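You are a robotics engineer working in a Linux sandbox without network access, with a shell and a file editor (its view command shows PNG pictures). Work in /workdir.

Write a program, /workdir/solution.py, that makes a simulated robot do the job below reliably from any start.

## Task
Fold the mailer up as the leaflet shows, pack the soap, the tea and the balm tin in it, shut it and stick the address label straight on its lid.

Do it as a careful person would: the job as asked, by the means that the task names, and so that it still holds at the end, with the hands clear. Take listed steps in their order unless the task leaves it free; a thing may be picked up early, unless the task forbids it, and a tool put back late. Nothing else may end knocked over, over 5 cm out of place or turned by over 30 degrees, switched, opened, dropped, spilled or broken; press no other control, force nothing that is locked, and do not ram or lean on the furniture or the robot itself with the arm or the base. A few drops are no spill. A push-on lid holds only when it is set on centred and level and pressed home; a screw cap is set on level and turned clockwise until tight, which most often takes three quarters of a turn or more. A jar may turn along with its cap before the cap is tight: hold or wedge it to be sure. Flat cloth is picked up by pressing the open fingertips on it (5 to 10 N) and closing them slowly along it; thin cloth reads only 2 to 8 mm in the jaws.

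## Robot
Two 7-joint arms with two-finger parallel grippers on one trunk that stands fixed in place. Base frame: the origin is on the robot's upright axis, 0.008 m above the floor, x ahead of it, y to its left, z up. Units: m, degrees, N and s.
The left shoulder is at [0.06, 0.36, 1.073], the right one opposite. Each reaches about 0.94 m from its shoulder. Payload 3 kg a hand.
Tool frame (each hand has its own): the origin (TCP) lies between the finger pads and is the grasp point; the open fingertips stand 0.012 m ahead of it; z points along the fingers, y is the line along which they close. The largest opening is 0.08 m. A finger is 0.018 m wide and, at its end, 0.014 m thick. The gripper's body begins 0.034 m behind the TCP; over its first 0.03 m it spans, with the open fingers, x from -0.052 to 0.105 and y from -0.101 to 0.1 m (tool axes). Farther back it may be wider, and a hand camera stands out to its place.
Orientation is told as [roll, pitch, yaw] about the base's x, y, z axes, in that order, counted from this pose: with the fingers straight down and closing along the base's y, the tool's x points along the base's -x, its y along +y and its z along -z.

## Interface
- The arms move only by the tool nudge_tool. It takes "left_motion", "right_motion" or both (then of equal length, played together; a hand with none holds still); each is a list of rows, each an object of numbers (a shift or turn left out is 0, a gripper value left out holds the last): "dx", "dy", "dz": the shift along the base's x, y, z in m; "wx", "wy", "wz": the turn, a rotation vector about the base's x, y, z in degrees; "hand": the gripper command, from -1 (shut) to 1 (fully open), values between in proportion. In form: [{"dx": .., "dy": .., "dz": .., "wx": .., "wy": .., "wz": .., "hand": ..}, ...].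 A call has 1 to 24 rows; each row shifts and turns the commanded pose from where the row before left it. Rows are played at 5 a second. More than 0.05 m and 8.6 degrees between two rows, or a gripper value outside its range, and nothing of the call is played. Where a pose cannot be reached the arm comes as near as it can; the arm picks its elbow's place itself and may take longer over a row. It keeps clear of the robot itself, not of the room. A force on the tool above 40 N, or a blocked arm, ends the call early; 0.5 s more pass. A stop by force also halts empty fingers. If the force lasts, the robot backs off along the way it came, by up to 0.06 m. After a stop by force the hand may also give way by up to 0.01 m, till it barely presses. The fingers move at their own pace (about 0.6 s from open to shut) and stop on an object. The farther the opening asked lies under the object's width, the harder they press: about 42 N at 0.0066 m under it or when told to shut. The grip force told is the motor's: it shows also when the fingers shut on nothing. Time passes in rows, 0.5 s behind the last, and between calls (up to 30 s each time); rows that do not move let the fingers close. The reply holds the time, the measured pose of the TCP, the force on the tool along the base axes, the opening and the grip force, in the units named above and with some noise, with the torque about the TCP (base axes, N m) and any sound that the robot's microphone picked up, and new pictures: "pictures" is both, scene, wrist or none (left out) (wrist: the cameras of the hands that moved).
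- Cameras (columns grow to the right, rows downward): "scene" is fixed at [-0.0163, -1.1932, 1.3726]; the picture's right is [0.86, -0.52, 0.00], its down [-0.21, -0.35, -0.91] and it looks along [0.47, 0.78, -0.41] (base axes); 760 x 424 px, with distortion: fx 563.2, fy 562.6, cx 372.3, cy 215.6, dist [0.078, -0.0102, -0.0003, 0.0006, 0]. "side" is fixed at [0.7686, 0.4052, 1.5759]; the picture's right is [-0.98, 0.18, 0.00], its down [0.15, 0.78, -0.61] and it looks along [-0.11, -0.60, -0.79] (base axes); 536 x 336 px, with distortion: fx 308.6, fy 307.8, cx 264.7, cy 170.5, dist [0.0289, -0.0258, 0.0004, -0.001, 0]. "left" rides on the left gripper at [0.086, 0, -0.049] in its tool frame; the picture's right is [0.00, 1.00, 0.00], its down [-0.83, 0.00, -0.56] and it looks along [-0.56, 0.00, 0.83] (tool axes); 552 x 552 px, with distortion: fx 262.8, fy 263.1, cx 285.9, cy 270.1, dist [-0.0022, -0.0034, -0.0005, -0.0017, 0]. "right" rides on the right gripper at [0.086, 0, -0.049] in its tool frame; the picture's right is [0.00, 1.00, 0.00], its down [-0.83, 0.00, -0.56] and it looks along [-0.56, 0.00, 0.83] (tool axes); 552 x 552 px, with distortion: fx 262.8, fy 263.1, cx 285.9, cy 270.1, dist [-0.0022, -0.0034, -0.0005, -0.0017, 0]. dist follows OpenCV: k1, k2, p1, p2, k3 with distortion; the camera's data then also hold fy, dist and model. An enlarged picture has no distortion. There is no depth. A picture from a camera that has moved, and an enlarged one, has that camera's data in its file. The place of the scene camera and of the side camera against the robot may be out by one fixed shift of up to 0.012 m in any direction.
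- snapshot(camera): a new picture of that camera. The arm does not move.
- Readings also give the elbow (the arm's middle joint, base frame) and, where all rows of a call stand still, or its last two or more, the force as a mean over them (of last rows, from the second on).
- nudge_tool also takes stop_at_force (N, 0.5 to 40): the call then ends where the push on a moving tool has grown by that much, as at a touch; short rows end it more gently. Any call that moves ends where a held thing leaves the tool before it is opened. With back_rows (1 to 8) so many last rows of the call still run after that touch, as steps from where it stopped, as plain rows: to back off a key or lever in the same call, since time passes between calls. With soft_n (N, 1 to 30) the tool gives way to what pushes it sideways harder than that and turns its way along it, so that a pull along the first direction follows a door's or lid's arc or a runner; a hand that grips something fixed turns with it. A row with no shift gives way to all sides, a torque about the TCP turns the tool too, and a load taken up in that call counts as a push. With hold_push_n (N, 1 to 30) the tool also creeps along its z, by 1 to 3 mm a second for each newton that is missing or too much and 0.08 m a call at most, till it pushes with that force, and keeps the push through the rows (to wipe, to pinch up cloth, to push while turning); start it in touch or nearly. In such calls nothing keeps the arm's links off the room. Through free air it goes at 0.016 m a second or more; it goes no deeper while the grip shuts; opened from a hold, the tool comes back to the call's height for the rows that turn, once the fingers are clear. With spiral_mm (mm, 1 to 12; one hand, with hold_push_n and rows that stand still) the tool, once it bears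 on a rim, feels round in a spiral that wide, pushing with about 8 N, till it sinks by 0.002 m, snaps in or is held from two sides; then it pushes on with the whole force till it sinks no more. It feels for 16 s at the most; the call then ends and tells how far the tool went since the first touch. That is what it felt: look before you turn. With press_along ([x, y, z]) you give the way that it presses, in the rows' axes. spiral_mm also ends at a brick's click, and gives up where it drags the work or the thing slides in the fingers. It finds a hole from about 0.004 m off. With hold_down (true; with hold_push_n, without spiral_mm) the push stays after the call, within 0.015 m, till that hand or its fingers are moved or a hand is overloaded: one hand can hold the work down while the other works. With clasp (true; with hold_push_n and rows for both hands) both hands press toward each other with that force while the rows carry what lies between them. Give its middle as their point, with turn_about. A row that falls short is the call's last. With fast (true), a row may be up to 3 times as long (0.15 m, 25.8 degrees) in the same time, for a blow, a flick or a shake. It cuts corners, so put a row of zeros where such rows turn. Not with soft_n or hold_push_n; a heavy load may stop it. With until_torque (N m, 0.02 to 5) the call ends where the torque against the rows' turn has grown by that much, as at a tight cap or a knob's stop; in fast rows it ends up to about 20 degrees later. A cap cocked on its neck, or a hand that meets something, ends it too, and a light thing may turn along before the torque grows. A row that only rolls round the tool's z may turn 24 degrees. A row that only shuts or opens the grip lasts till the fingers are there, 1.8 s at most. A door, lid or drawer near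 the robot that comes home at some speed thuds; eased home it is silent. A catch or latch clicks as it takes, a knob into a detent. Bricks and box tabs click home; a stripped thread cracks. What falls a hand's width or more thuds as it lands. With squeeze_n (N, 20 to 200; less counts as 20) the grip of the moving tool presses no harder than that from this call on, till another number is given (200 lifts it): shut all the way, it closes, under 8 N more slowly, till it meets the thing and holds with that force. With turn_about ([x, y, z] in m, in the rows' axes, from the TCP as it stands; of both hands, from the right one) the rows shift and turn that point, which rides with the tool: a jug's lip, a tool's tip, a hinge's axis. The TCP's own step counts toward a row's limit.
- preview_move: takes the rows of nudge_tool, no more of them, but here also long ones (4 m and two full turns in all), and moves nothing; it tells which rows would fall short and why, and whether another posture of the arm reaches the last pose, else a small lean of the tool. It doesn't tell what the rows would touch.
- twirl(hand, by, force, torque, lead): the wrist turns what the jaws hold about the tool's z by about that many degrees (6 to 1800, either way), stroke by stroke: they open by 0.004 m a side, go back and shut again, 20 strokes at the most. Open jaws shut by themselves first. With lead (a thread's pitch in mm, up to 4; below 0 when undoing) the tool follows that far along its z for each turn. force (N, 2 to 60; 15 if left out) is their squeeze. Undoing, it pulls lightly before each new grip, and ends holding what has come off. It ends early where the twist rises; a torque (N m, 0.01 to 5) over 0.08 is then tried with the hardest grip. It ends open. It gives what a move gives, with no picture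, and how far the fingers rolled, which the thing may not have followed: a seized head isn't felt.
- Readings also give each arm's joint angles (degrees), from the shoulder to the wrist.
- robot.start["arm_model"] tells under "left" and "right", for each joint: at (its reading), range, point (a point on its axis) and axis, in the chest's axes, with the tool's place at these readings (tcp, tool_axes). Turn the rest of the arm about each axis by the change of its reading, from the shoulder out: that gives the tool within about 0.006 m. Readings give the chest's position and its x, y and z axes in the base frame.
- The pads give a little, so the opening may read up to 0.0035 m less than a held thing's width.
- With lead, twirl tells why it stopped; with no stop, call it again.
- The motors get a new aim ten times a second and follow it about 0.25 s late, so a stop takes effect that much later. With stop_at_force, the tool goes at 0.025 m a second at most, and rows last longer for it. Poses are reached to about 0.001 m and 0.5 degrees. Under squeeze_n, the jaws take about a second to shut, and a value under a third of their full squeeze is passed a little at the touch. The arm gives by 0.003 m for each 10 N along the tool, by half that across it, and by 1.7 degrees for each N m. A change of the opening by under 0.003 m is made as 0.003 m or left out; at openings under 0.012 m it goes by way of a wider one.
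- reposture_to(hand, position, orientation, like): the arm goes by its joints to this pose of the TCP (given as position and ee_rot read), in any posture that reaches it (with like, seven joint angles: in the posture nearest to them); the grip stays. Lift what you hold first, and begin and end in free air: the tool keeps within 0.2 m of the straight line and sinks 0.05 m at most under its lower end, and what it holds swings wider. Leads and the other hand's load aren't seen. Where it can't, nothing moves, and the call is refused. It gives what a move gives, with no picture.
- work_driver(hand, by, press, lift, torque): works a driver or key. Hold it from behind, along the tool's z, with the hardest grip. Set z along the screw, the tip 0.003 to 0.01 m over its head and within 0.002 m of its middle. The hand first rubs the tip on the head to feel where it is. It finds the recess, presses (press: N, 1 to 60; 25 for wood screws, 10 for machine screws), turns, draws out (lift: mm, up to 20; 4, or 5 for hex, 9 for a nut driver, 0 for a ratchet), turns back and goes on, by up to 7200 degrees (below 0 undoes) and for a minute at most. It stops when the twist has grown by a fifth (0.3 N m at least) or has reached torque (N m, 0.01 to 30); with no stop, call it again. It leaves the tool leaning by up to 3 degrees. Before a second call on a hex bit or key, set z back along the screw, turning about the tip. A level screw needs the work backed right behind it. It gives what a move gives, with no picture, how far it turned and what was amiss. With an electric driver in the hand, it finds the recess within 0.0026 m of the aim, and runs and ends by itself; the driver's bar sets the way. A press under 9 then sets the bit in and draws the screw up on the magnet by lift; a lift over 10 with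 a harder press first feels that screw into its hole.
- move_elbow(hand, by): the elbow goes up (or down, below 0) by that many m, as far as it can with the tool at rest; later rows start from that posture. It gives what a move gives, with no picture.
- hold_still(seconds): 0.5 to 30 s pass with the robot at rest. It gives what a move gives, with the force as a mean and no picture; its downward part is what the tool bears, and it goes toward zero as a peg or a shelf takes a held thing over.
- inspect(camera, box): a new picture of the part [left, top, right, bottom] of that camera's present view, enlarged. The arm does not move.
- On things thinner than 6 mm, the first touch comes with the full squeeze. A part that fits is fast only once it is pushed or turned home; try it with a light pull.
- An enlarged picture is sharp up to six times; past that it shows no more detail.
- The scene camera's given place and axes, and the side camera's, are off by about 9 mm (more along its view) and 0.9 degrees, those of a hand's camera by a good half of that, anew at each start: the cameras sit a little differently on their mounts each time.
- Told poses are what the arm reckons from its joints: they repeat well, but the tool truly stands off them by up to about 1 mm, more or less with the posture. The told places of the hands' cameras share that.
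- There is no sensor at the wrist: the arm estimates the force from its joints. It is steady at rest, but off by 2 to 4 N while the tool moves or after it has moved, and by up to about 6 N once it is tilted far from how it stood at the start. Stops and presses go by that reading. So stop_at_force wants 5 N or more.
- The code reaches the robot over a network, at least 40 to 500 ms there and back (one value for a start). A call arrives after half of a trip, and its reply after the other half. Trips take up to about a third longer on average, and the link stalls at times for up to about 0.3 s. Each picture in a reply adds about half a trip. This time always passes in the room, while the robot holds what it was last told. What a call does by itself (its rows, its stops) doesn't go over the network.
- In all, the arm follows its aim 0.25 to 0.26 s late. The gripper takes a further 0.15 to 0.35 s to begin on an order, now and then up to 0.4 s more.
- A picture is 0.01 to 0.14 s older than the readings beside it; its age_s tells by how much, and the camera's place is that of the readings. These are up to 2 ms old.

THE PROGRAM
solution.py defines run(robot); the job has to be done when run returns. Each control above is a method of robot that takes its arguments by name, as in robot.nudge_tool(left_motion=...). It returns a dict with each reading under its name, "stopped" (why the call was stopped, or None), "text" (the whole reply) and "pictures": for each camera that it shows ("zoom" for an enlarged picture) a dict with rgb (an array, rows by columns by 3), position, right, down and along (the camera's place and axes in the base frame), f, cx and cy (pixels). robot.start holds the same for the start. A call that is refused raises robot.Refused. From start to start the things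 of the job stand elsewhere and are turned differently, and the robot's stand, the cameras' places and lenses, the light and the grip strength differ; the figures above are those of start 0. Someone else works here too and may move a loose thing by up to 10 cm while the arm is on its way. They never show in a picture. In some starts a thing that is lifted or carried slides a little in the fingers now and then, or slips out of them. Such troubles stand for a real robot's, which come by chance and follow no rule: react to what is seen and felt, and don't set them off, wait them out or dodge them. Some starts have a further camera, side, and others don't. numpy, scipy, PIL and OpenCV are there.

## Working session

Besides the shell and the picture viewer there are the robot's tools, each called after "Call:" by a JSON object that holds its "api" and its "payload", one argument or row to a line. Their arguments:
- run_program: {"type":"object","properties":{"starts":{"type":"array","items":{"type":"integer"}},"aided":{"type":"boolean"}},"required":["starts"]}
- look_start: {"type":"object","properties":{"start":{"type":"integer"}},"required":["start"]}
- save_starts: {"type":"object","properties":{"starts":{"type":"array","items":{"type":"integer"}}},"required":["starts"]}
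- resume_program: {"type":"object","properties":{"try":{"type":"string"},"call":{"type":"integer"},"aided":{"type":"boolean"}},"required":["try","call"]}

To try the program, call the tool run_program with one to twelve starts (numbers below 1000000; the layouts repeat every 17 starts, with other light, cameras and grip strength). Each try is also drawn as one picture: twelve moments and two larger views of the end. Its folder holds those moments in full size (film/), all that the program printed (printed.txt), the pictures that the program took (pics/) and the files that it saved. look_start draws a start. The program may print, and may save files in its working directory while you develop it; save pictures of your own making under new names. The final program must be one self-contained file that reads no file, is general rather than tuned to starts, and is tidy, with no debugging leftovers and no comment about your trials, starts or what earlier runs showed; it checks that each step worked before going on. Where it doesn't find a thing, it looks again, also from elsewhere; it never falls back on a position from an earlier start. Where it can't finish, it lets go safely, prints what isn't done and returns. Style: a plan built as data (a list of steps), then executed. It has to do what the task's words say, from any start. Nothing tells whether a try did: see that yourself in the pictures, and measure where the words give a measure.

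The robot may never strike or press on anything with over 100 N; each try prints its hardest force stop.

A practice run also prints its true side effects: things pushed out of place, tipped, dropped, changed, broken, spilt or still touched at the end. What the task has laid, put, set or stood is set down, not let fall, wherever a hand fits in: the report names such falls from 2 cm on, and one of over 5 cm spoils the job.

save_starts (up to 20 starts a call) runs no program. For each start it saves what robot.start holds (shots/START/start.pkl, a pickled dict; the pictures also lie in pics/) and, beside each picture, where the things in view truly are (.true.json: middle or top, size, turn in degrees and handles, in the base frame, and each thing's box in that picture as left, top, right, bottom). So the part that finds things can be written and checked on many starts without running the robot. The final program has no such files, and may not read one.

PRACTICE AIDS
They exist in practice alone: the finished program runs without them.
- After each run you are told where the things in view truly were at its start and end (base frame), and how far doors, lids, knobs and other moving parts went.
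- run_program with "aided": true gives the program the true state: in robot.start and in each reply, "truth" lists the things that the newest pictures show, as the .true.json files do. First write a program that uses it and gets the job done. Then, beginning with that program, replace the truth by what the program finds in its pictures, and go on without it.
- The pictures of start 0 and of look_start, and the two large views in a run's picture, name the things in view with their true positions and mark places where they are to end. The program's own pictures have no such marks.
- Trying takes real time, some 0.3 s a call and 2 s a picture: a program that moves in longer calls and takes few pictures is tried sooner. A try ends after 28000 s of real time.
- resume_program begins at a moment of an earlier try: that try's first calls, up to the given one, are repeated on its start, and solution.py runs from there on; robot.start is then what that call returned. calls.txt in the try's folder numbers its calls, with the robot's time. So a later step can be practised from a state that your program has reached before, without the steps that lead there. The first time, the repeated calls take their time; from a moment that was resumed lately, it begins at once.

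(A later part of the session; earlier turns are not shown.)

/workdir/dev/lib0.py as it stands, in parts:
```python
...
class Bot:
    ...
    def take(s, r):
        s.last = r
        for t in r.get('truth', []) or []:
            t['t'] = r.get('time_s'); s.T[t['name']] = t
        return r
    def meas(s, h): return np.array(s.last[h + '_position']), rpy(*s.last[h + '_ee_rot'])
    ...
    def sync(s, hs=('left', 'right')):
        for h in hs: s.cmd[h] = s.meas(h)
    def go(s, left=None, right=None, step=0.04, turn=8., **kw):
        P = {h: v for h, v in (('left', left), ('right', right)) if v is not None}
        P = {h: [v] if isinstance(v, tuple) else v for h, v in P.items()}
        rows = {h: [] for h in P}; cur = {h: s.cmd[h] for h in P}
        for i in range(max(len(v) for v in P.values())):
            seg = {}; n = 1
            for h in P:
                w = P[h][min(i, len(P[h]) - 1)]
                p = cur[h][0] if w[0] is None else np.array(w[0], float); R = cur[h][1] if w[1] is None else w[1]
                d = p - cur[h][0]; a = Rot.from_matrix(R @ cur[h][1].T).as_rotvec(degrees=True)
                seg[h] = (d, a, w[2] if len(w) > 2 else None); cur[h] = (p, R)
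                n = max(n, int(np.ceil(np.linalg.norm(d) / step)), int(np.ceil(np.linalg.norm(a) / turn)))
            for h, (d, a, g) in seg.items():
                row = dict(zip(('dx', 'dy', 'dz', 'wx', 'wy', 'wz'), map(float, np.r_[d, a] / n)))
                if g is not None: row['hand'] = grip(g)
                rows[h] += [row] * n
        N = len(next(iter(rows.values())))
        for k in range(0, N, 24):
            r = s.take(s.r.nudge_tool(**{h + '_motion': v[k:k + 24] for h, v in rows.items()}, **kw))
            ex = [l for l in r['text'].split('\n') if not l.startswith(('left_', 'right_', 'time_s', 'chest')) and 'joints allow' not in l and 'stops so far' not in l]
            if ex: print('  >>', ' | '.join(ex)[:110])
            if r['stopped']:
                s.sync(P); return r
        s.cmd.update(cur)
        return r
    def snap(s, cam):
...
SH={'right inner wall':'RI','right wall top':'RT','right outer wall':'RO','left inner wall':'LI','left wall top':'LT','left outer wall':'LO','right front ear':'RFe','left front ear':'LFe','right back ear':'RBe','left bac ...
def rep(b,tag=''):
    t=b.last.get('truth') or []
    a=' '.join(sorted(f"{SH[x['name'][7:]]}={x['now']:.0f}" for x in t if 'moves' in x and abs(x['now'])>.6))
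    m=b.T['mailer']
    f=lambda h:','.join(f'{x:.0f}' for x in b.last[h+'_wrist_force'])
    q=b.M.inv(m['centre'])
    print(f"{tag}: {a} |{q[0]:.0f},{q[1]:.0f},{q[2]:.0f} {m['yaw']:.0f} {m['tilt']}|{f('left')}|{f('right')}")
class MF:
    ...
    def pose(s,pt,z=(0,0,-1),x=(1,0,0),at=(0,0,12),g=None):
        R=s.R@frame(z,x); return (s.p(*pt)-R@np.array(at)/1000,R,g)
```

Call:
{"api": "run_program", "payload": {
  "starts": [1],
  "aided": true
}}

```text
start 1: the program ran to its end; ended at 13 s after 7 calls; force stops 0; side effects: order box is still touched; picture: runs/012_start1/film.png
truly, at the start (base frame, m): mailer middle [0.606, -0.031, 0.748], turned -91.0 degrees; soap middle [0.709, 0.263, 0.757], turned -150.0 degrees; mailer inside top [0.61, -0.031, 0.749], turned -91.0 degrees; tea middle [0.624, 0.271, 0.757], turned -8.0 degrees; balm tin middle [0.58, -0.352, 0.757], turned -156.0 degrees; address label middle [0.864, -0.393, 0.821], turned -107.0 degrees; mailer right inner wall middle [0.604, -0.223, 0.748], turned to 0.0 degrees (shut 90.0, open 0.0); mailer right wall top middle [0.604, -0.193, 0.748], turned to 0.0 degrees (shut 90.0, open 0.0); mailer right outer wall middle [0.605, -0.162, 0.748], turned to -0.0 degrees (shut 90.0, open 0.0); mailer right front ear middle [0.526, -0.153, 0.748], turned to -0.0 degrees (shut 90.0, open 0.0); mailer left inner wall middle [0.608, 0.161, 0.748], turned to 0.0 degrees (shut 90.0, open 0.0); mailer left wall top middle [0.608, 0.131, 0.748], turned to 0.0 degrees (shut 90.0, open 0.0); mailer right back ear middle [0.683, -0.155, 0.748], turned to 0.0 degrees (shut 90.0, open 0.0); mailer left back ear middle [0.686, 0.091, 0.748], turned to 0.0 degrees (shut 90.0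, open 0.0); mailer left outer wall middle [0.608, 0.1, 0.748], turned to -0.0 degrees (shut 90.0, open 0.0); mailer left lid wing middle [0.767, 0.079, 0.748], turned to 0.0 degrees (shut 90.0, open 0.0)
truly, at the end (base frame, m): mailer middle [0.606, -0.031, 0.748], turned -91.0 degrees; soap middle [0.709, 0.263, 0.757], turned -150.0 degrees; mailer inside top [0.61, -0.031, 0.749], turned -91.0 degrees; tea middle [0.624, 0.271, 0.757], turned -8.0 degrees; balm tin middle [0.58, -0.352, 0.757], turned -156.0 degrees; address label middle [0.864, -0.393, 0.821], turned -107.0 degrees; mailer front wall middle [0.527, -0.03, 0.748], turned to 0.0 degrees (shut 90.0, open 0.0); mailer back wall middle [0.687, -0.032, 0.748], turned to 0.0 degrees (shut 90.0, open 0.0); mailer right front ear middle [0.526, -0.153, 0.748], turned to 0.0 degrees (shut 90.0, open 0.0); mailer left outer wall middle [0.608, 0.1, 0.748], turned to 0.0 degrees (shut 90.0, open 0.0); mailer left back ear middle [0.686, 0.091, 0.748], turned to 0.0 degrees (shut 90.0, open 0.0); mailer lid middle [0.765, -0.033, 0.748], turned to -0.0 degrees (shut 90.0, open 0.0); mailer right outer wall middle [0.605, -0.162, 0.748], turned to 0.0 degrees (shut 90.0, open 0.0); mailer right back ear middle [0.684, -0.155, 0.748], turned to 0.0 degrees (shut 90.0, open 0.0); mailer left front ear middle [0.529, 0.092, 0.748], turned to 0.0 degrees (shut 90.0, open 0.0); mailer left wall top middle [0.608, 0.131, 0.748], turned to -0.0 degrees (shut 90.0, open 0.0)
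truly, parts that move: mailer right inner wall turns from 90 (shut) to 0 (open) degrees: 0 at the start, 0 to 0 on the way, 0 at the end; mailer right wall top turns from 90 (shut) to 0 (open) degrees: 0 at the start, 0 to 0 on the way, 0 at the end; mailer right outer wall turns from 90 (shut) to 0 (open) degrees: -0 at the start, -0 to -0 on the way, 0 at the end; mailer right front ear turns from 90 (shut) to 0 (open) degrees: -0 at the start, -0 to -0 on the way, 0 at the end; mailer left inner wall turns from 90 (shut) to 0 (open) degrees: 0 at the start, 0 to 0 on the way, 0 at the end; mailer left wall top turns from 90 (shut) to 0 (open) degrees: 0 at the start, 0 to 0 on the way, -0 at the end; mailer right back ear turns from 90 (shut) to 0 (open) degrees: 0 at the start, 0 to 0 on the way, 0 at the end; mailer left back ear turns from 90 (shut) to 0 (open) degrees: 0 at the start, 0 to 0 on the way, 0 at the end
press L:  |0,0,2 -91 0|-4,3,15|-1,-0,-1
  >> right hand out of reach, approached as far as the arm can: row 2 (row 2: the arm would meet the other arm; sho
push:  |0,0,2 -91 0|-4,4,15|-1,1,-2
10:  |0,0,2 -91 0|-4,4,14|0,1,-2
  >> right hand out of reach, approached as far as the arm can: row 1 (row 1: the arm would meet the other arm; sho
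25:  |0,0,2 -91 0|-4,4,15|-0,1,-2
```

```bash
cd /workdir; python3 -c "
from PIL import Image
im=Image.open('runs/012_start1/film.png');print(im.size)"; ls runs/012_start1/film
```

```text
(1280, 1000)
00_0s.png
01_0s.png
02_6s.png
03_6s.png
04_6s.png
05_6s.png
06_12s.png
07_12s.png
08_12s.png
09_12s.png
10_13s.png
11_13s.png
```

View /workdir/runs/012_start1/film.png

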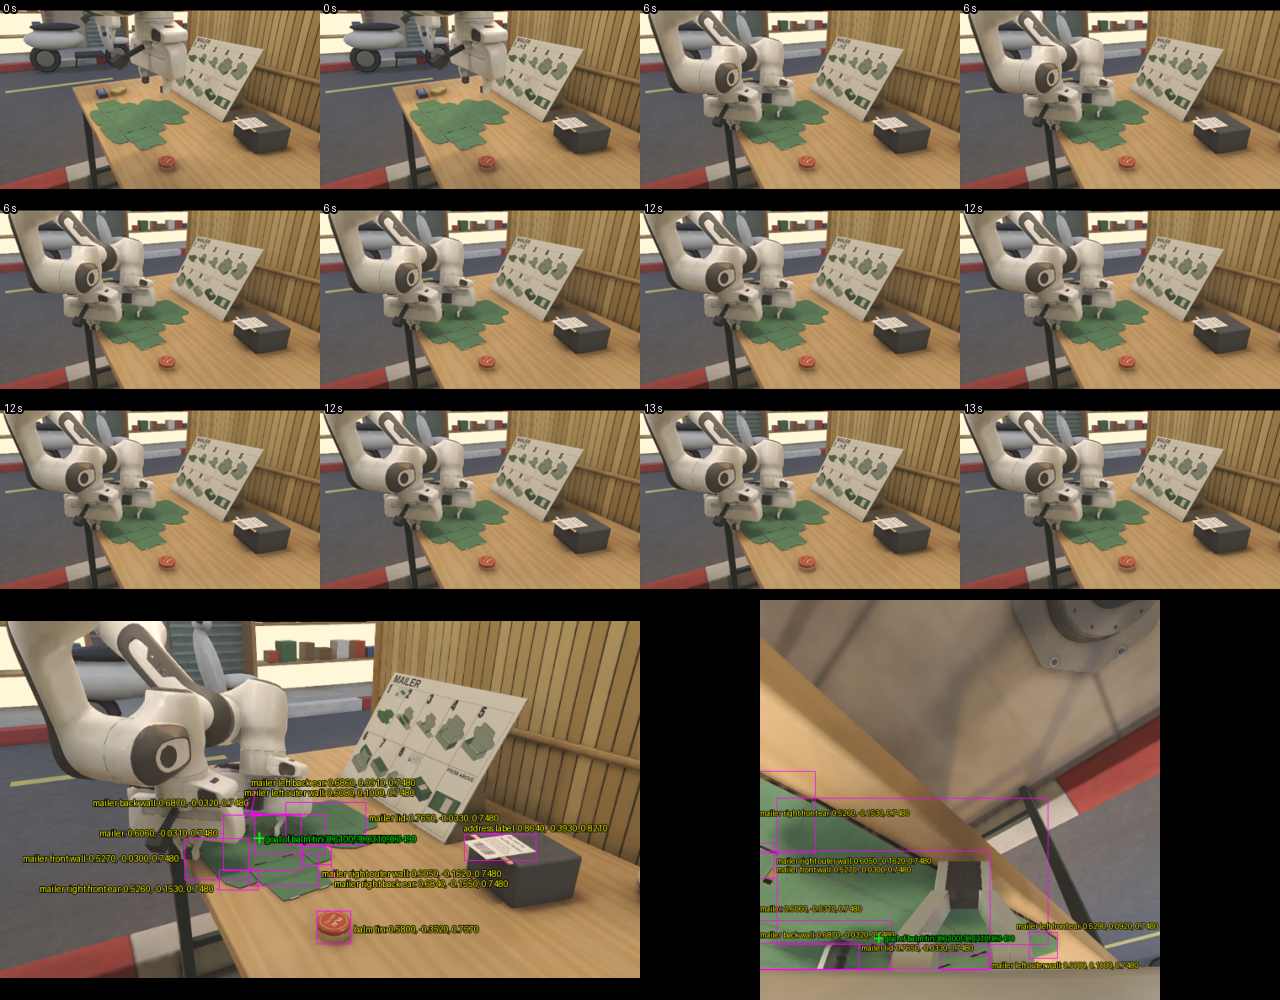

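```bash
cd /workdir; cat dev/lib0.py - > solution.py <<'E'
def run(robot):
    b=Bot(robot)
    M=b.M=MF([.606,-.031],-90.7,.7463)
    L=lambda *p,**k:M.pose(p,x=(-1,0,0),**k)
    Rr=lambda *p,**k:M.pose(p,x=(1,0,0),**k)
    b.go(left=L(-60,10,150,g=0.04),right=Rr(80,-200,150,g=0))
    b.go(left=L(-60,10,8))
    b.go(left=L(-60,10,0),step=.002); rep(b,'press L')
    b.go(left=L(-60,-45,0),step=.01); rep(b,'drag')
    b.go(left=L(-60,-45,-3),step=.002); 
    m=b.T['mailer']; M=b.M=MF(m['centre'],m['yaw'],.7463)
    def arc(a,r,t=20):
        a=np.radians(a);t=np.radians(t); return Rr(85,-52.5-r*np.cos(a),1.5+r*np.sin(a),at=(0,-14,12),z=(0,np.sin(t),-np.cos(t)))
    b.go(right=[arc(0,75),arc(-12,70),arc(-15,42)])
    for top in (10,25,45,70,90,110,130,150,170):
        b.go(right=[arc(a,42) for a in range(0,top+1,5)]); rep(b,f'to {top}')
        b.go(right=[arc(a,42) for a in range(top,-15,-10)]); rep(b,f'back')
        if top==90:
          b.take(robot.hold_still(seconds=20)); rep(b,'wait')
          b.go(right=[arc(a,42) for a in range(0,top+1,5)]); b.take(robot.hold_still(seconds=20)); rep(b,f'held {top}')
          b.go(right=[arc(a,42) for a in range(top,-15,-10)]); rep(b,f'back')
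    b.take(robot.hold_still(seconds=30)); rep(b,'wait')
E
```

```text
(no output)
```

Call:
{"api": "run_program", "payload": {
  "starts": [1],
  "aided": true
}}

```text
start 1: the program ran to its end; ended at 106 s after 29 calls; force stops 21, the hardest at 67 N; side effects: none; picture: runs/013_start1/film.png
truly, at the start (base frame, m): mailer middle [0.606, -0.031, 0.748], turned -91.0 degrees; soap middle [0.709, 0.263, 0.757], turned -150.0 degrees; mailer inside top [0.61, -0.031, 0.749], turned -91.0 degrees; tea middle [0.624, 0.271, 0.757], turned -8.0 degrees; balm tin middle [0.58, -0.352, 0.757], turned -156.0 degrees; address label middle [0.864, -0.393, 0.821], turned -107.0 degrees; mailer right inner wall middle [0.604, -0.223, 0.748], turned to 0.0 degrees (shut 90.0, open 0.0); mailer right wall top middle [0.604, -0.193, 0.748], turned to 0.0 degrees (shut 90.0, open 0.0); mailer right outer wall middle [0.605, -0.162, 0.748], turned to -0.0 degrees (shut 90.0, open 0.0); mailer right front ear middle [0.526, -0.153, 0.748], turned to -0.0 degrees (shut 90.0, open 0.0); mailer left inner wall middle [0.608, 0.161, 0.748], turned to 0.0 degrees (shut 90.0, open 0.0); mailer left wall top middle [0.608, 0.131, 0.748], turned to 0.0 degrees (shut 90.0, open 0.0); mailer right back ear middle [0.683, -0.155, 0.748], turned to 0.0 degrees (shut 90.0, open 0.0); mailer left back ear middle [0.686, 0.091, 0.748], turned to 0.0 degrees (shut 90.0, open 0.0); mailer left outer wall middle [0.608, 0.1, 0.748], turned to -0.0 degrees (shut 90.0, open 0.0); mailer left lid wing middle [0.767, 0.079, 0.748], turned to 0.0 degrees (shut 90.0, open 0.0)
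truly, at the end (base frame, m): mailer middle [0.587, -0.033, 0.748], turned -88.0 degrees; soap middle [0.709, 0.263, 0.757], turned -150.0 degrees; mailer inside top [0.591, -0.033, 0.749], turned -88.0 degrees; tea middle [0.624, 0.271, 0.757], turned -8.0 degrees; balm tin middle [0.58, -0.352, 0.757], turned -156.0 degrees; address label middle [0.864, -0.393, 0.821], turned -107.0 degrees; mailer right front ear middle [0.512, -0.158, 0.748], turned to 0.0 degrees (shut 90.0, open 0.0); mailer left outer wall middle [0.584, 0.097, 0.748], turned to 0.0 degrees (shut 90.0, open 0.0); mailer left front ear middle [0.505, 0.087, 0.748], turned to 0.0 degrees (shut 90.0, open 0.0); mailer front wall middle [0.508, -0.036, 0.748], turned to 0.0 degrees (shut 90.0, open 0.0); mailer left wall top middle [0.583, 0.128, 0.748], turned to -0.0 degrees (shut 90.0, open 0.0); mailer left back ear middle [0.663, 0.091, 0.748], turned to 0.0 degrees (shut 90.0, open 0.0); mailer back wall middle [0.667, -0.031, 0.748], turned to -0.0 degrees (shut 90.0, open 0.0); mailer left inner wall middle [0.582, 0.159, 0.748], turned to -0.0 degrees (shut 90.0, open 0.0); mailer right outer wall middle [0.591, -0.164, 0.748], turned to 0.0 degrees (shut 90.0, open 0.0); mailer right wall top middle [0.591, -0.195, 0.748], turned to -0.0 degrees (shut 90.0, open 0.0)
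truly, parts that move: mailer right inner wall turns from 90 (shut) to 0 (open) degrees: 0 at the start, 0 to 0 on the way, 0 at the end; mailer right wall top turns from 90 (shut) to 0 (open) degrees: 0 at the start, 0 to 0 on the way, -0 at the end; mailer right outer wall turns from 90 (shut) to 0 (open) degrees: -0 at the start, -0 to 0.1 on the way, 0 at the end; mailer right front ear turns from 90 (shut) to 0 (open) degrees: -0 at the start, -0 to -0 on the way, 0 at the end; mailer left inner wall turns from 90 (shut) to 0 (open) degrees: 0 at the start, 0 to 0 on the way, -0 at the end; mailer left wall top turns from 90 (shut) to 0 (open) degrees: 0 at the start, 0 to 0 on the way, -0 at the end; mailer right back ear turns from 90 (shut) to 0 (open) degrees: 0 at the start, 0 to 0 on the way, 0 at the end; mailer left back ear turns from 90 (shut) to 0 (open) degrees: 0 at the start, 0 to 0 on the way, 0 at the end
>> stopped in row 2 (right hand): the force on the tool passed its limit at 53 N (the readings are from after the
to 45:  |1,1,2 -88 0|1,1,0|-8,1,-2
  >> stopped in row 2 (right hand): the force on the tool passed its limit at 47 N (the readings are from after the
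back:  |1,2,2 -88 0|0,1,2|-8,2,-3
  >> stopped in row 2 (right hand): the force on the tool passed its limit at 65 N (the readings are from after the
to 70:  |1,2,2 -88 0|-0,-0,1|-8,2,-4
  >> stopped in row 2 (right hand): the force on the tool passed its limit at 48 N (the readings are from after the
back:  |1,2,2 -88 0|1,0,0|-8,2,-4
  >> stopped in row 2 (right hand): the force on the tool passed its limit at 51 N (the readings are from after the
to 90:  |2,2,2 -88 0|0,2,1|-6,1,-4
  >> stopped in row 2 (right hand): the force on the tool passed its limit at 48 N (the readings are from after the
back:  |2,2,2 -88 0|0,1,2|-8,-0,-4
wait:  |2,2,2 -88 0|0,1,2|-8,-0,-4
  >> stopped in row 2 (right hand): the force on the tool passed its limit at 63 N (the readings are from after the
held 90:  |2,2,2 -88 0|1,0,1|-10,1,-4
  >> stopped in row 2 (right hand): the force on the tool passed its limit at 49 N (the readings are from after the
back:  |2,2,2 -88 0|1,1,2|-10,-0,-4
  >> stopped in row 2 (right hand): the force on the tool passed its limit at 51 N (the readings are from after the
to 110:  |2,2,2 -88 0|0,-0,1|-9,2,-2
  >> stopped in row 2 (right hand): the force on the tool passed its limit at 49 N (the readings are from after the
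back:  |2,2,2 -88 0|1,0,2|-9,2,-4
  >> stopped in row 2 (right hand): the force on the tool passed its limit at 67 N (the readings are from after the
to 130:  |2,2,2 -88 0|1,-0,1|-8,5,-6
  >> stopped in row 2 (right hand): the force on the tool passed its limit at 50 N (the readings are from after the
back:  |2,3,2 -88 0|-0,1,1|-11,2,-2
  >> stopped in row 2 (right hand): the force on the tool passed its limit at 61 N (the readings are from after the
to 150:  |2,3,2 -88 0|1,1,1|-8,3,-2
  >> stopped in row 2 (right hand): the force on the tool passed its limit at 52 N (the readings are from after the
back:  |2,3,2 -88 0|0,0,1|-10,3,-3
  >> stopped in row 2 (right hand): the force on the tool passed its limit at 62 N (the readings are from after the
to 170:  |2,3,2 -88 0|0,-1,1|-10,2,-3
  >> stopped in row 2 (right hand): the force on the tool passed its limit at 54 N (the readings are from after the
back:  |2,3,2 -89 0|-1,-1,1|-10,3,-2
wait:  |2,3,2 -88 0|-1,-1,1|-10,3,-2
```

```bash
cd /workdir; head -4 runs/013_start1/printed.txt; python3 - <<'E'
s=open('dev/lib0.py').read()
s=s.replace("""                s.sync(P); return r""","""                s.sync(P)
                if 'stop_at_force' not in kw: raise RuntimeError(r['stopped'][:150])
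                return r""")
open('dev/lib0.py','w').write(s)
E
cat dev/lib0.py - > solution.py <<'E'
def run(robot):
    b=Bot(robot)
    M=b.M=MF([.606,-.031],-90.7,.7463)
    b.go(left=M.pose((0,0,100),x=(-1,0,0),g=.08),right=M.pose((250,-150,200),g=0))
    for name,z,at,g in (('flat',(0,0,-1),(0,0,12),.08),('shut',(0,0,-1),(0,0,12),0),('tiltx',(.3,0,-1),(9,0,12),.08),('tilty',(0,.2,-1),(0,-54,12),.08)):
      for w in (2,0,-3):
        L=lambda *p:M.pose(p,x=(-1,0,0),z=z,at=at,g=g)
        b.go(left=L(0,0,30)); b.go(left=L(0,0,7));b.go(left=L(0,0,w),step=.002); rep(b,f'{name} {w}')
        b.go(left=L(0,-20,w),step=.005); rep(b,'  drag')
        b.go(left=L(0,0,w),step=.005); b.go(left=L(20,0,w),step=.005); rep(b,'  dragu');b.go(left=L(0,0,w),step=.005)
        b.go(left=L(0,0,30))
E
```

```text
press L:  |0,0,2 -91 0|-1,3,7|-3,-1,-4
drag:  |0,-22,2 -88 0|4,0,5|-3,-1,-4
  >> stopped in row 6 (right hand): the force on the tool passed its limit at 44 N (the readings are from after the
  >> stopped in row 2 (right hand): the force on the tool passed its limit at 48 N (the readings are from after the
```

Call:
{"api": "run_program", "payload": {
  "starts": [1],
  "aided": true
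}}

```text
start 1: the program ran to its end; ended at 141 s after 97 calls; force stops 0; side effects: none; picture: runs/014_start1/film.png
truly, at the start (base frame, m): mailer middle [0.606, -0.031, 0.748], turned -91.0 degrees; soap middle [0.709, 0.263, 0.757], turned -150.0 degrees; mailer inside top [0.61, -0.031, 0.749], turned -91.0 degrees; tea middle [0.624, 0.271, 0.757], turned -8.0 degrees; balm tin middle [0.58, -0.352, 0.757], turned -156.0 degrees; address label middle [0.864, -0.393, 0.821], turned -107.0 degrees; mailer right inner wall middle [0.604, -0.223, 0.748], turned to 0.0 degrees (shut 90.0, open 0.0); mailer right wall top middle [0.604, -0.193, 0.748], turned to 0.0 degrees (shut 90.0, open 0.0); mailer right outer wall middle [0.605, -0.162, 0.748], turned to -0.0 degrees (shut 90.0, open 0.0); mailer right front ear middle [0.526, -0.153, 0.748], turned to -0.0 degrees (shut 90.0, open 0.0); mailer left inner wall middle [0.608, 0.161, 0.748], turned to 0.0 degrees (shut 90.0, open 0.0); mailer left wall top middle [0.608, 0.131, 0.748], turned to 0.0 degrees (shut 90.0, open 0.0); mailer right back ear middle [0.683, -0.155, 0.748], turned to 0.0 degrees (shut 90.0, open 0.0); mailer left back ear middle [0.686, 0.091, 0.748], turned to 0.0 degrees (shut 90.0, open 0.0); mailer left outer wall middle [0.608, 0.1, 0.748], turned to -0.0 degrees (shut 90.0, open 0.0); mailer left lid wing middle [0.767, 0.079, 0.748], turned to 0.0 degrees (shut 90.0, open 0.0)
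truly, at the end (base frame, m): mailer middle [0.6, -0.047, 0.748], turned -91.0 degrees; soap middle [0.709, 0.263, 0.757], turned -150.0 degrees; mailer inside top [0.604, -0.048, 0.749], turned -91.0 degrees; tea middle [0.624, 0.271, 0.757], turned -8.0 degrees; balm tin middle [0.58, -0.352, 0.757], turned -156.0 degrees; address label middle [0.864, -0.393, 0.821], turned -107.0 degrees; mailer back wall middle [0.68, -0.049, 0.748], turned to 0.0 degrees (shut 90.0, open 0.0); mailer lid middle [0.758, -0.05, 0.748], turned to -0.0 degrees (shut 90.0, open 0.0); mailer left back ear middle [0.68, 0.074, 0.748], turned to 0.0 degrees (shut 90.0, open 0.0); mailer left outer wall middle [0.602, 0.084, 0.748], turned to 0.0 degrees (shut 90.0, open 0.0); mailer front wall middle [0.52, -0.046, 0.748], turned to 0.0 degrees (shut 90.0, open 0.0); mailer left lid wing middle [0.761, 0.062, 0.748], turned to 0.0 degrees (shut 90.0, open 0.0); mailer right back ear middle [0.677, -0.171, 0.748], turned to 0.0 degrees (shut 90.0, open 0.0); mailer left wall top middle [0.602, 0.114, 0.748], turned to -0.0 degrees (shut 90.0, open 0.0); mailer right outer wall middle [0.598, -0.178, 0.748], turned to 0.0 degrees (shut 90.0, open 0.0); mailer right lid wing middle [0.757, -0.162, 0.748], turned to 0.0 degrees (shut 90.0, open 0.0)
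truly, parts that move: mailer right inner wall turns from 90 (shut) to 0 (open) degrees: 0 at the start, 0 to 0 on the way, 0 at the end; mailer right wall top turns from 90 (shut) to 0 (open) degrees: 0 at the start, 0 to 0 on the way, -0 at the end; mailer right outer wall turns from 90 (shut) to 0 (open) degrees: -0 at the start, -0 to -0 on the way, 0 at the end; mailer right front ear turns from 90 (shut) to 0 (open) degrees: -0 at the start, -0 to -0 on the way, 0 at the end; mailer left inner wall turns from 90 (shut) to 0 (open) degrees: 0 at the start, 0 to 0 on the way, 0 at the end; mailer left wall top turns from 90 (shut) to 0 (open) degrees: 0 at the start, 0 to 0 on the way, -0 at the end; mailer right back ear turns from 90 (shut) to 0 (open) degrees: 0 at the start, 0 to 0 on the way, 0 at the end; mailer left back ear turns from 90 (shut) to 0 (open) degrees: 0 at the start, 0 to 0 on the way, 0 at the end
flat 2:  |0,0,2 -91 0|1,2,2|-3,0,-2
  drag:  |1,-6,2 -91 0|2,0,2|-3,0,-2
  dragu:  |7,1,2 -91 0|1,2,5|-3,0,-2
flat 0:  |1,1,2 -91 0|-2,1,8|-2,0,-2
  drag:  |2,-8,2 -91 0|2,2,7|-2,0,-2
  dragu:  |14,1,2 -91 0|1,4,9|-2,0,-2
flat -3:  |4,1,2 -91 0|-4,3,13|-1,1,-3
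  drag:  |5,-9,2 -91 0|5,2,11|-1,1,-3
  dragu:  |18,1,2 -91 0|-2,8,17|-1,1,-3
shut 2:  |5,0,2 -91 0|-2,2,4|-1,1,-3
  drag:  |5,-15,2 -91 0|2,2,5|-1,1,-3
  dragu:  |15,-4,2 -91 0|0,4,8|-1,1,-3
shut 0:  |2,-4,2 -91 0|-2,2,10|-1,0,-2
  drag:  |2,-20,2 -91 0|3,2,8|-1,0,-2
  dragu:  |18,-6,2 -91 0|-1,4,10|-1,0,-2
shut -3:  |3,-6,2 -92 0|-3,3,14|-0,1,-2
  drag:  |3,-21,2 -92 0|5,1,11|-0,1,-2
  dragu:  |20,-5,2 -91 0|-0,6,13|-0,1,-2
tiltx 2:  |6,-6,2 -92 0|-2,1,5|-2,0,-2
  drag:  |7,-15,2 -92 0|2,2,5|-1,0,-2
  dragu:  |18,-6,2 -91 0|-1,3,6|-2,0,-2
tiltx 0:  |6,-6,2 -92 0|-1,2,10|-1,1,-2
  drag:  |7,-18,2 -91 0|2,1,7|-1,1,-2
  dragu:  |21,-6,2 -91 0|1,4,9|-1,2,-2
tiltx -3:  |9,-6,2 -91 0|-3,3,16|-2,1,-2
  drag:  |9,-19,2 -91 0|7,2,14|-2,1,-2
  dragu:  |25,-4,2 -91 0|0,4,13|-2,1,-2
tilty 2:  |12,-5,2 -91 0|1,1,4|-2,0,-2
  drag:  |13,-21,2 -91 0|2,1,4|-2,0,-2
  dragu:  |28,-6,2 -91 0|0,4,7|-2,0,-2
tilty 0:  |12,-6,2 -91 0|-0,1,8|-2,1,-1
  drag:  |12,-22,2 -91 0|4,1,7|-2,1,-1
  dragu:  |30,-6,2 -91 0|-0,5,9|-2,1,-1
tilty -3:  |14,-6,2 -91 0|-1,5,12|-3,-0,0
  drag:  |14,-22,2 -91 0|4,2,12|-3,-0,-0
  dragu:  |32,-5,2 -91 0|1,6,12|-3,-0,0
```

```bash
cd /workdir; cat dev/lib0.py - > solution.py <<'E'
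def run(robot):
    b=Bot(robot)
    M=b.M=MF([.606,-.031],-90.7,.7463)
    L=lambda *p,**k:M.pose(p,x=(-1,0,0),**k)
    Rr=lambda *p,**k:M.pose(p,x=(1,0,0),**k)
    b.go(left=L(0,0,150,g=0.0),right=Rr(180,-200,150,g=0))
    b.go(left=L(0,0,8))
    b.go(left=L(0,0,0),step=.002); rep(b,'press L')
    b.go(left=L(0,-85,0),step=.01); rep(b,'drag')
    b.go(left=L(0,-85,20))
    m=b.T['mailer']; M=b.M=MF(m['centre'],m['yaw'],.7463)
    b.go(left=L(-70,20,8,g=.02));b.go(left=L(-70,20,-3),step=.002)
    def arc(a,r,t=20):
        a=np.radians(a);t=np.radians(t); return Rr(85,-52.5-r*np.cos(a),1.5+r*np.sin(a),at=(0,-14,12),z=(0,np.sin(t),-np.cos(t)))
    b.go(right=[arc(0,75),arc(-8,70),arc(-10,42)],step=.02)
    for top in (10,25,45,70,90,110,130,150):
        b.go(right=[arc(a,42) for a in range(0,top+1,5)]); rep(b,f'to {top}')
        b.go(right=[arc(a,42) for a in range(top,-11,-5)]); rep(b,f'back')
        if top==90:
          b.take(robot.hold_still(seconds=20)); rep(b,'wait')
          b.go(right=[arc(a,42) for a in range(0,top+1,5)]); b.take(robot.hold_still(seconds=20)); rep(b,f'held {top}')
          b.go(right=[arc(a,42) for a in range(top,-11,-10)]); rep(b,f'back')
    b.take(robot.hold_still(seconds=30)); rep(b,'wait')
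E
```

```text
(no output)
```

Call:
{"api": "run_program", "payload": {
  "starts": [1],
  "aided": true
}}

```text
start 1: the program ran to its end; ended at 169 s after 34 calls; force stops 0; side effects: order box is still touched; picture: runs/015_start1/film.png
truly, at the start (base frame, m): mailer middle [0.606, -0.031, 0.748], turned -91.0 degrees; soap middle [0.709, 0.263, 0.757], turned -150.0 degrees; mailer inside top [0.61, -0.031, 0.749], turned -91.0 degrees; tea middle [0.624, 0.271, 0.757], turned -8.0 degrees; balm tin middle [0.58, -0.352, 0.757], turned -156.0 degrees; address label middle [0.864, -0.393, 0.821], turned -107.0 degrees; mailer right inner wall middle [0.604, -0.223, 0.748], turned to 0.0 degrees (shut 90.0, open 0.0); mailer right wall top middle [0.604, -0.193, 0.748], turned to 0.0 degrees (shut 90.0, open 0.0); mailer right outer wall middle [0.605, -0.162, 0.748], turned to -0.0 degrees (shut 90.0, open 0.0); mailer right front ear middle [0.526, -0.153, 0.748], turned to -0.0 degrees (shut 90.0, open 0.0); mailer left inner wall middle [0.608, 0.161, 0.748], turned to 0.0 degrees (shut 90.0, open 0.0); mailer left wall top middle [0.608, 0.131, 0.748], turned to 0.0 degrees (shut 90.0, open 0.0); mailer right back ear middle [0.683, -0.155, 0.748], turned to 0.0 degrees (shut 90.0, open 0.0); mailer left back ear middle [0.686, 0.091, 0.748], turned to 0.0 degrees (shut 90.0, open 0.0); mailer left outer wall middle [0.608, 0.1, 0.748], turned to -0.0 degrees (shut 90.0, open 0.0); mailer left lid wing middle [0.767, 0.079, 0.748], turned to 0.0 degrees (shut 90.0, open 0.0)
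truly, at the end (base frame, m): mailer middle [0.546, -0.032, 0.748], turned -87.0 degrees; soap middle [0.709, 0.263, 0.757], turned -150.0 degrees; mailer inside top [0.55, -0.032, 0.749], turned -87.0 degrees; tea middle [0.624, 0.271, 0.757], turned -8.0 degrees; balm tin middle [0.58, -0.352, 0.757], turned -156.0 degrees; address label middle [0.864, -0.393, 0.821], turned -107.0 degrees; mailer right front ear middle [0.474, -0.159, 0.748], turned to 0.1 degrees (shut 90.0, open 0.0); mailer left outer wall middle [0.54, 0.098, 0.748], turned to 0.9 degrees (shut 90.0, open 0.0); mailer left back ear middle [0.619, 0.094, 0.748], turned to 1.3 degrees (shut 90.0, open 0.0); mailer front wall middle [0.467, -0.036, 0.748], turned to 1.0 degrees (shut 90.0, open 0.0); mailer back wall middle [0.627, -0.028, 0.748], turned to 0.0 degrees (shut 90.0, open 0.0); mailer left wall top middle [0.538, 0.129, 0.749], turned to 0.0 degrees (shut 90.0, open 0.0); mailer left front ear middle [0.462, 0.086, 0.748], turned to 0.0 degrees (shut 90.0, open 0.0); mailer left inner wall middle [0.537, 0.159, 0.749], turned to 0.0 degrees (shut 90.0, open 0.0); mailer right outer wall middle [0.553, -0.163, 0.748], turned to 0.1 degrees (shut 90.0, open 0.0); mailer left lid wing middle [0.7, 0.087, 0.748], turned to 1.4 degrees (shut 90.0, open 0.0)
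truly, parts that move: mailer right inner wall turns from 90 (shut) to 0 (open) degrees: 0 at the start, 0 to 0 on the way, -0 at the end; mailer right wall top turns from 90 (shut) to 0 (open) degrees: 0 at the start, -0.1 to 0 on the way, -0.1 at the end; mailer right outer wall turns from 90 (shut) to 0 (open) degrees: -0 at the start, -0 to 0.1 on the way, 0.1 at the end; mailer right front ear turns from 90 (shut) to 0 (open) degrees: -0 at the start, -0 to 0.1 on the way, 0.1 at the end; mailer left inner wall turns from 90 (shut) to 0 (open) degrees: 0 at the start, 0 to 0 on the way, 0 at the end; mailer left wall top turns from 90 (shut) to 0 (open) degrees: 0 at the start, 0 to 0 on the way, 0 at the end; mailer right back ear turns from 90 (shut) to 0 (open) degrees: 0 at the start, 0 to 0 on the way, 0 at the end; mailer left back ear turns from 90 (shut) to 0 (open) degrees: 0 at the start, 0 to 2.2 on the way, 1.3 at the end
press L:  |0,0,2 -91 0|-2,2,7|-2,-0,-3
drag:  |2,-66,2 -91 0|2,1,6|-2,-0,-3
to 10: F=10 LBe=1 LO=1 |-0,6,4 -89 1|0,2,13|-4,1,-6
back: LBe=1 LO=1 LW=1 |-0,7,2 -88 0|1,1,12|-6,1,-1
to 25: F=13 LBe=2 LO=2 LW=2 |-0,8,6 -88 2|1,2,15|-6,0,-8
back: LBe=1 LO=1 LW=1 |-0,8,2 -88 0|1,1,12|-2,3,-4
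to 45: LBe=1 LO=1 |-0,8,2 -87 0|1,0,12|-4,3,-2
back: LBe=1 LO=1 LW=1 |-0,8,2 -87 0|1,0,12|-1,3,-3
to 70: LBe=1 LO=1 |-0,8,2 -87 0|1,0,12|-1,1,-2
back: LBe=1 LO=1 LW=1 |-0,8,2 -87 0|1,-0,12|-2,3,-2
to 90: F=1 LBe=1 LO=1 |-0,8,2 -87 0|1,0,12|-3,3,-4
back: LBe=1 LO=1 LW=1 |-0,8,2 -87 0|0,0,13|-4,2,-1
wait: LBe=1 LO=1 LW=1 |-0,8,2 -87 0|0,0,12|-3,2,-1
held 90: F=1 LBe=1 LO=1 |-0,8,2 -87 0|0,0,12|-1,3,-1
back: LBe=1 LO=1 LW=1 |-0,8,2 -87 0|-1,0,13|-0,2,-2
to 110: F=1 LBe=1 LO=1 |-0,8,2 -87 0|-0,0,12|-3,3,-2
back: LBe=1 LO=1 LW=1 |-0,8,2 -87 0|-0,1,12|-2,2,-1
to 130: F=1 LBe=1 LO=1 |-0,8,2 -87 0|-0,0,12|-3,4,-3
back: LBe=1 LO=1 LW=1 |-0,8,2 -87 0|-0,0,12|-1,2,-3
to 150: F=1 LBe=1 LO=1 |-0,8,2 -87 0|-1,0,13|-3,3,-2
back: F=1 LBe=1 LO=1 LW=1 |-0,7,2 -87 0|-1,1,12|-1,2,-1
wait: F=1 LBe=1 LO=1 LW=1 |-0,7,2 -87 0|-1,1,12|-1,2,-1
```

```bash
cd /workdir; cat dev/lib0.py - > solution.py <<'E'
def run(robot):
    b=Bot(robot)
    M=b.M=MF([.606,-.031],-90.7,.7463)
    L=lambda *p,**k:M.pose(p,x=(-1,0,0),z=(.36,0,-1),at=(8,0,12),**k)
    Rr=lambda *p,**k:M.pose(p,x=(1,0,0),z=(-.25,0,-1),at=(8,-14,12),**k)
    b.go(left=L(-40,0,150,g=0.06),right=Rr(45,-130,150,g=0))
    b.go(left=L(-40,0,8),right=Rr(45,-120,8))
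    b.go(left=L(-40,0,-8),right=Rr(45,-120,1),step=.002); rep(b,'press L')
    def arc(a,r,u=45):
        a=np.radians(a); return Rr(u,-52.5-r*np.cos(a),0.0+r*np.sin(a))
    b.go(right=[arc(0,56),arc(0,48)],step=.004); rep(b,f'push')
    b.go(right=[arc(a,48-a*.15) for a in (5,10)]); rep(b,'10')
    b.go(right=[arc(a,48-a*.15) for a in (15,20,25,30,35,40)]); rep(b,'40')
    if b.T['mailer front wall']['now']<15: return
    b.go(right=[arc(30,50),arc(5,60),arc(5,60,70)]); rep(b,'off')
    b.go(left=[L(-40,0,10),L(-50,20,10,g=0)]);b.go(left=L(-50,20,10,g=0)); b.go(left=L(-50,20,-8),step=.002)
    for top in (55,70,90,110,130,150):
        b.go(right=[arc(5,50,70),arc(15,45,70)]+[arc(a,40,70) for a in range(25,top+1,5)]); rep(b,f'to {top}')
        b.go(right=[arc(a,42,70) for a in range(top,24,-10)]+[arc(5,60,70)]); rep(b,f'back')
        if top==90:
          b.take(robot.hold_still(seconds=20)); rep(b,'wait')
          b.go(right=[arc(a,40,70) for a in range(25,top+1,5)]); b.take(robot.hold_still(seconds=20)); rep(b,f'held {top}')
          b.go(right=[arc(a,42,70) for a in range(top,24,-10)]+[arc(5,60,70)]); rep(b,f'back')
    b.take(robot.hold_still(seconds=30)); rep(b,'wait')
E
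```

```text
(no output)
```

Call:
{"api": "run_program", "payload": {
  "starts": [1],
  "aided": true
}}

```text
start 1: the program ran to its end; ended at 12 s after 6 calls; force stops 0; side effects: order box is still touched; picture: runs/016_start1/film.png
truly, at the start (base frame, m): mailer middle [0.606, -0.031, 0.748], turned -91.0 degrees; soap middle [0.709, 0.263, 0.757], turned -150.0 degrees; mailer inside top [0.61, -0.031, 0.749], turned -91.0 degrees; tea middle [0.624, 0.271, 0.757], turned -8.0 degrees; balm tin middle [0.58, -0.352, 0.757], turned -156.0 degrees; address label middle [0.864, -0.393, 0.821], turned -107.0 degrees; mailer right inner wall middle [0.604, -0.223, 0.748], turned to 0.0 degrees (shut 90.0, open 0.0); mailer right wall top middle [0.604, -0.193, 0.748], turned to 0.0 degrees (shut 90.0, open 0.0); mailer right outer wall middle [0.605, -0.162, 0.748], turned to -0.0 degrees (shut 90.0, open 0.0); mailer right front ear middle [0.526, -0.153, 0.748], turned to -0.0 degrees (shut 90.0, open 0.0); mailer left inner wall middle [0.608, 0.161, 0.748], turned to 0.0 degrees (shut 90.0, open 0.0); mailer left wall top middle [0.608, 0.131, 0.748], turned to 0.0 degrees (shut 90.0, open 0.0); mailer right back ear middle [0.683, -0.155, 0.748], turned to 0.0 degrees (shut 90.0, open 0.0); mailer left back ear middle [0.686, 0.091, 0.748], turned to 0.0 degrees (shut 90.0, open 0.0); mailer left outer wall middle [0.608, 0.1, 0.748], turned to -0.0 degrees (shut 90.0, open 0.0); mailer left lid wing middle [0.767, 0.079, 0.748], turned to 0.0 degrees (shut 90.0, open 0.0)
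truly, at the end (base frame, m): mailer middle [0.612, -0.03, 0.748], turned -89.0 degrees; soap middle [0.709, 0.263, 0.757], turned -150.0 degrees; mailer inside top [0.616, -0.03, 0.749], turned -89.0 degrees; tea middle [0.624, 0.271, 0.757], turned -8.0 degrees; balm tin middle [0.58, -0.352, 0.757], turned -156.0 degrees; address label middle [0.864, -0.393, 0.821], turned -107.0 degrees; mailer front wall middle [0.532, -0.031, 0.748], turned to 0.0 degrees (shut 90.0, open 0.0); mailer back wall middle [0.692, -0.029, 0.748], turned to 0.0 degrees (shut 90.0, open 0.0); mailer left outer wall middle [0.61, 0.101, 0.748], turned to 0.0 degrees (shut 90.0, open 0.0); mailer right front ear middle [0.535, -0.154, 0.748], turned to 0.0 degrees (shut 90.0, open 0.0); mailer left front ear middle [0.531, 0.092, 0.748], turned to 0.0 degrees (shut 90.0, open 0.0); mailer left back ear middle [0.688, 0.094, 0.748], turned to 0.0 degrees (shut 90.0, open 0.0); mailer left wall top middle [0.609, 0.132, 0.748], turned to -0.0 degrees (shut 90.0, open 0.0); mailer right outer wall middle [0.614, -0.161, 0.748], turned to 0.0 degrees (shut 90.0, open 0.0); mailer left inner wall middle [0.609, 0.162, 0.748], turned to -0.0 degrees (shut 90.0, open 0.0); mailer lid middle [0.77, -0.028, 0.748], turned to -0.0 degrees (shut 90.0, open 0.0)
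truly, parts that move: mailer right inner wall turns from 90 (shut) to 0 (open) degrees: 0 at the start, 0 to 0 on the way, 0 at the end; mailer right wall top turns from 90 (shut) to 0 (open) degrees: 0 at the start, 0 to 0 on the way, 0 at the end; mailer right outer wall turns from 90 (shut) to 0 (open) degrees: -0 at the start, -0 to -0 on the way, 0 at the end; mailer right front ear turns from 90 (shut) to 0 (open) degrees: -0 at the start, -0 to -0 on the way, 0 at the end; mailer left inner wall turns from 90 (shut) to 0 (open) degrees: 0 at the start, 0 to 0 on the way, -0 at the end; mailer left wall top turns from 90 (shut) to 0 (open) degrees: 0 at the start, 0 to 0 on the way, -0 at the end; mailer right back ear turns from 90 (shut) to 0 (open) degrees: 0 at the start, 0 to 0 on the way, 0 at the end; mailer left back ear turns from 90 (shut) to 0 (open) degrees: 0 at the start, 0 to 0 on the way, 0 at the end
press L:  |0,0,2 -91 0|-7,4,25|-3,0,-4
push:  |-0,2,2 -90 0|-4,4,24|-9,-1,0
10: F=7 |-0,4,2 -90 0|-1,3,22|-9,-2,-2
40:  |-1,6,2 -89 0|2,2,21|-3,-0,-2
```

```bash
cd /workdir; python3 - <<'E'
s=open('dev/lib0.py').read()
s=s.replace("""|{f('left')}|{f('right')}")""","""|{f('left')}|{f('right')}"+(''.join(' e'+','.join(f'{x:.1f}' for x in b.M.R.T@(b.meas(h)[0]-b.cmd[h][0])*1000)+f" g{b.last[h+'_gripper_width']*1000:.1f}" for h in ('left','right')) if err else ''))""").replace("def rep(b,tag=''):","def rep(b,tag='',err=False):")
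s=s.replace("for x in b.last[h+'_wrist_force'])","for x in b.M.R.T@b.last[h+'_wrist_force'])")
open('dev/lib0.py','w').write(s)
t=open('solution.py').read();t=t[t.index('def run(robot)'):]
t=t.replace("arc(0,48)","arc(0,45)").replace("48-a*.15","max(36,45-a*.3)").replace("'press L')","'press L',1)").replace("f'push')","'push',1)").replace("'10')","'10',1)").replace("'40')","'40',1)").replace("arc(a,40,70)","arc(a,36,70)").replace("    for top in","    m=b.T['mailer']; M=b.M=MF(m['centre'],m['yaw'],.7463)\n    for top in")
open('solution.py','w').write(s+t)
E
```

```text
(no output)
```

Call:
{"api": "run_program", "payload": {
  "starts": [1],
  "aided": true
}}

```text
start 1: the program ran to its end; ended at 12 s after 6 calls; force stops 0; side effects: order box is still touched; picture: runs/017_start1/film.png
truly, at the start (base frame, m): mailer middle [0.606, -0.031, 0.748], turned -91.0 degrees; soap middle [0.709, 0.263, 0.757], turned -150.0 degrees; mailer inside top [0.61, -0.031, 0.749], turned -91.0 degrees; tea middle [0.624, 0.271, 0.757], turned -8.0 degrees; balm tin middle [0.58, -0.352, 0.757], turned -156.0 degrees; address label middle [0.864, -0.393, 0.821], turned -107.0 degrees; mailer right inner wall middle [0.604, -0.223, 0.748], turned to 0.0 degrees (shut 90.0, open 0.0); mailer right wall top middle [0.604, -0.193, 0.748], turned to 0.0 degrees (shut 90.0, open 0.0); mailer right outer wall middle [0.605, -0.162, 0.748], turned to -0.0 degrees (shut 90.0, open 0.0); mailer right front ear middle [0.526, -0.153, 0.748], turned to -0.0 degrees (shut 90.0, open 0.0); mailer left inner wall middle [0.608, 0.161, 0.748], turned to 0.0 degrees (shut 90.0, open 0.0); mailer left wall top middle [0.608, 0.131, 0.748], turned to 0.0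 degrees (shut 90.0, open 0.0); mailer right back ear middle [0.683, -0.155, 0.748], turned to 0.0 degrees (shut 90.0, open 0.0); mailer left back ear middle [0.686, 0.091, 0.748], turned to 0.0 degrees (shut 90.0, open 0.0); mailer left outer wall middle [0.608, 0.1, 0.748], turned to -0.0 degrees (shut 90.0, open 0.0); mailer left lid wing middle [0.767, 0.079, 0.748], turned to 0.0 degrees (shut 90.0, open 0.0)
truly, at the end (base frame, m): mailer middle [0.617, -0.027, 0.748], turned -86.0 degrees; soap middle [0.709, 0.263, 0.757], turned -150.0 degrees; mailer inside top [0.621, -0.026, 0.749], turned -86.0 degrees; tea middle [0.624, 0.271, 0.757], turned -8.0 degrees; balm tin middle [0.58, -0.352, 0.757], turned -156.0 degrees; address label middle [0.864, -0.393, 0.821], turned -107.0 degrees; mailer front wall middle [0.538, -0.032, 0.748], turned to 0.0 degrees (shut 90.0, open 0.0); mailer back wall middle [0.697, -0.022, 0.748], turned to 0.0 degrees (shut 90.0, open 0.0); mailer left outer wall middle [0.609, 0.104, 0.748], turned to 0.1 degrees (shut 90.0, open 0.0); mailer right front ear middle [0.547, -0.154, 0.748], turned to 0.0 degrees (shut 90.0, open 0.0); mailer left front ear middle [0.531, 0.091, 0.748], turned to 0.0 degrees (shut 90.0, open 0.0); mailer left back ear middle [0.688, 0.101, 0.748], turned to 0.0 degrees (shut 90.0, open 0.0); mailer left wall top middle [0.607, 0.135, 0.748], turned to -0.0 degrees (shut 90.0, open 0.0); mailer right outer wall middle [0.626, -0.157, 0.748], turned to 0.0 degrees (shut 90.0, open 0.0); mailer left inner wall middle [0.605, 0.165, 0.748], turned to -0.0 degrees (shut 90.0, open 0.0); mailer lid middle [0.775, -0.017, 0.748], turned to -0.0 degrees (shut 90.0, open 0.0)
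truly, parts that move: mailer right inner wall turns from 90 (shut) to 0 (open) degrees: 0 at the start, 0 to 0 on the way, 0 at the end; mailer right wall top turns from 90 (shut) to 0 (open) degrees: 0 at the start, 0 to 0 on the way, 0 at the end; mailer right outer wall turns from 90 (shut) to 0 (open) degrees: -0 at the start, -0 to -0 on the way, 0 at the end; mailer right front ear turns from 90 (shut) to 0 (open) degrees: -0 at the start, -0 to -0 on the way, 0 at the end; mailer left inner wall turns from 90 (shut) to 0 (open) degrees: 0 at the start, 0 to 0 on the way, -0 at the end; mailer left wall top turns from 90 (shut) to 0 (open) degrees: 0 at the start, 0 to 0 on the way, -0 at the end; mailer right back ear turns from 90 (shut) to 0 (open) degrees: 0 at the start, 0 to 0 on the way, 0 at the end; mailer left back ear turns from 90 (shut) to 0 (open) degrees: 0 at the start, 0 to 0 on the way, 0 at the end
press L:  |0,0,2 -91 0|-4,-6,25|-0,-4,-4 e-1.1,0.7,11.0 g60.2 e-0.6,-0.5,0.1 g0.0
push:  |-0,4,2 -90 0|-4,-1,22|3,-12,1 e-1.4,3.3,11.1 g59.9 e0.4,-3.9,0.3 g0.0
10: F=5 |-1,7,2 -89 0|-4,1,21|3,-12,-2 e-1.5,4.7,11.2 g59.7 e1.1,-3.5,-1.9 g0.0
40:  |-4,11,2 -86 0|-4,5,21|1,-2,-2 e-2.6,5.5,11.1 g59.1 e-0.6,-0.0,-0.0 g0.0
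```

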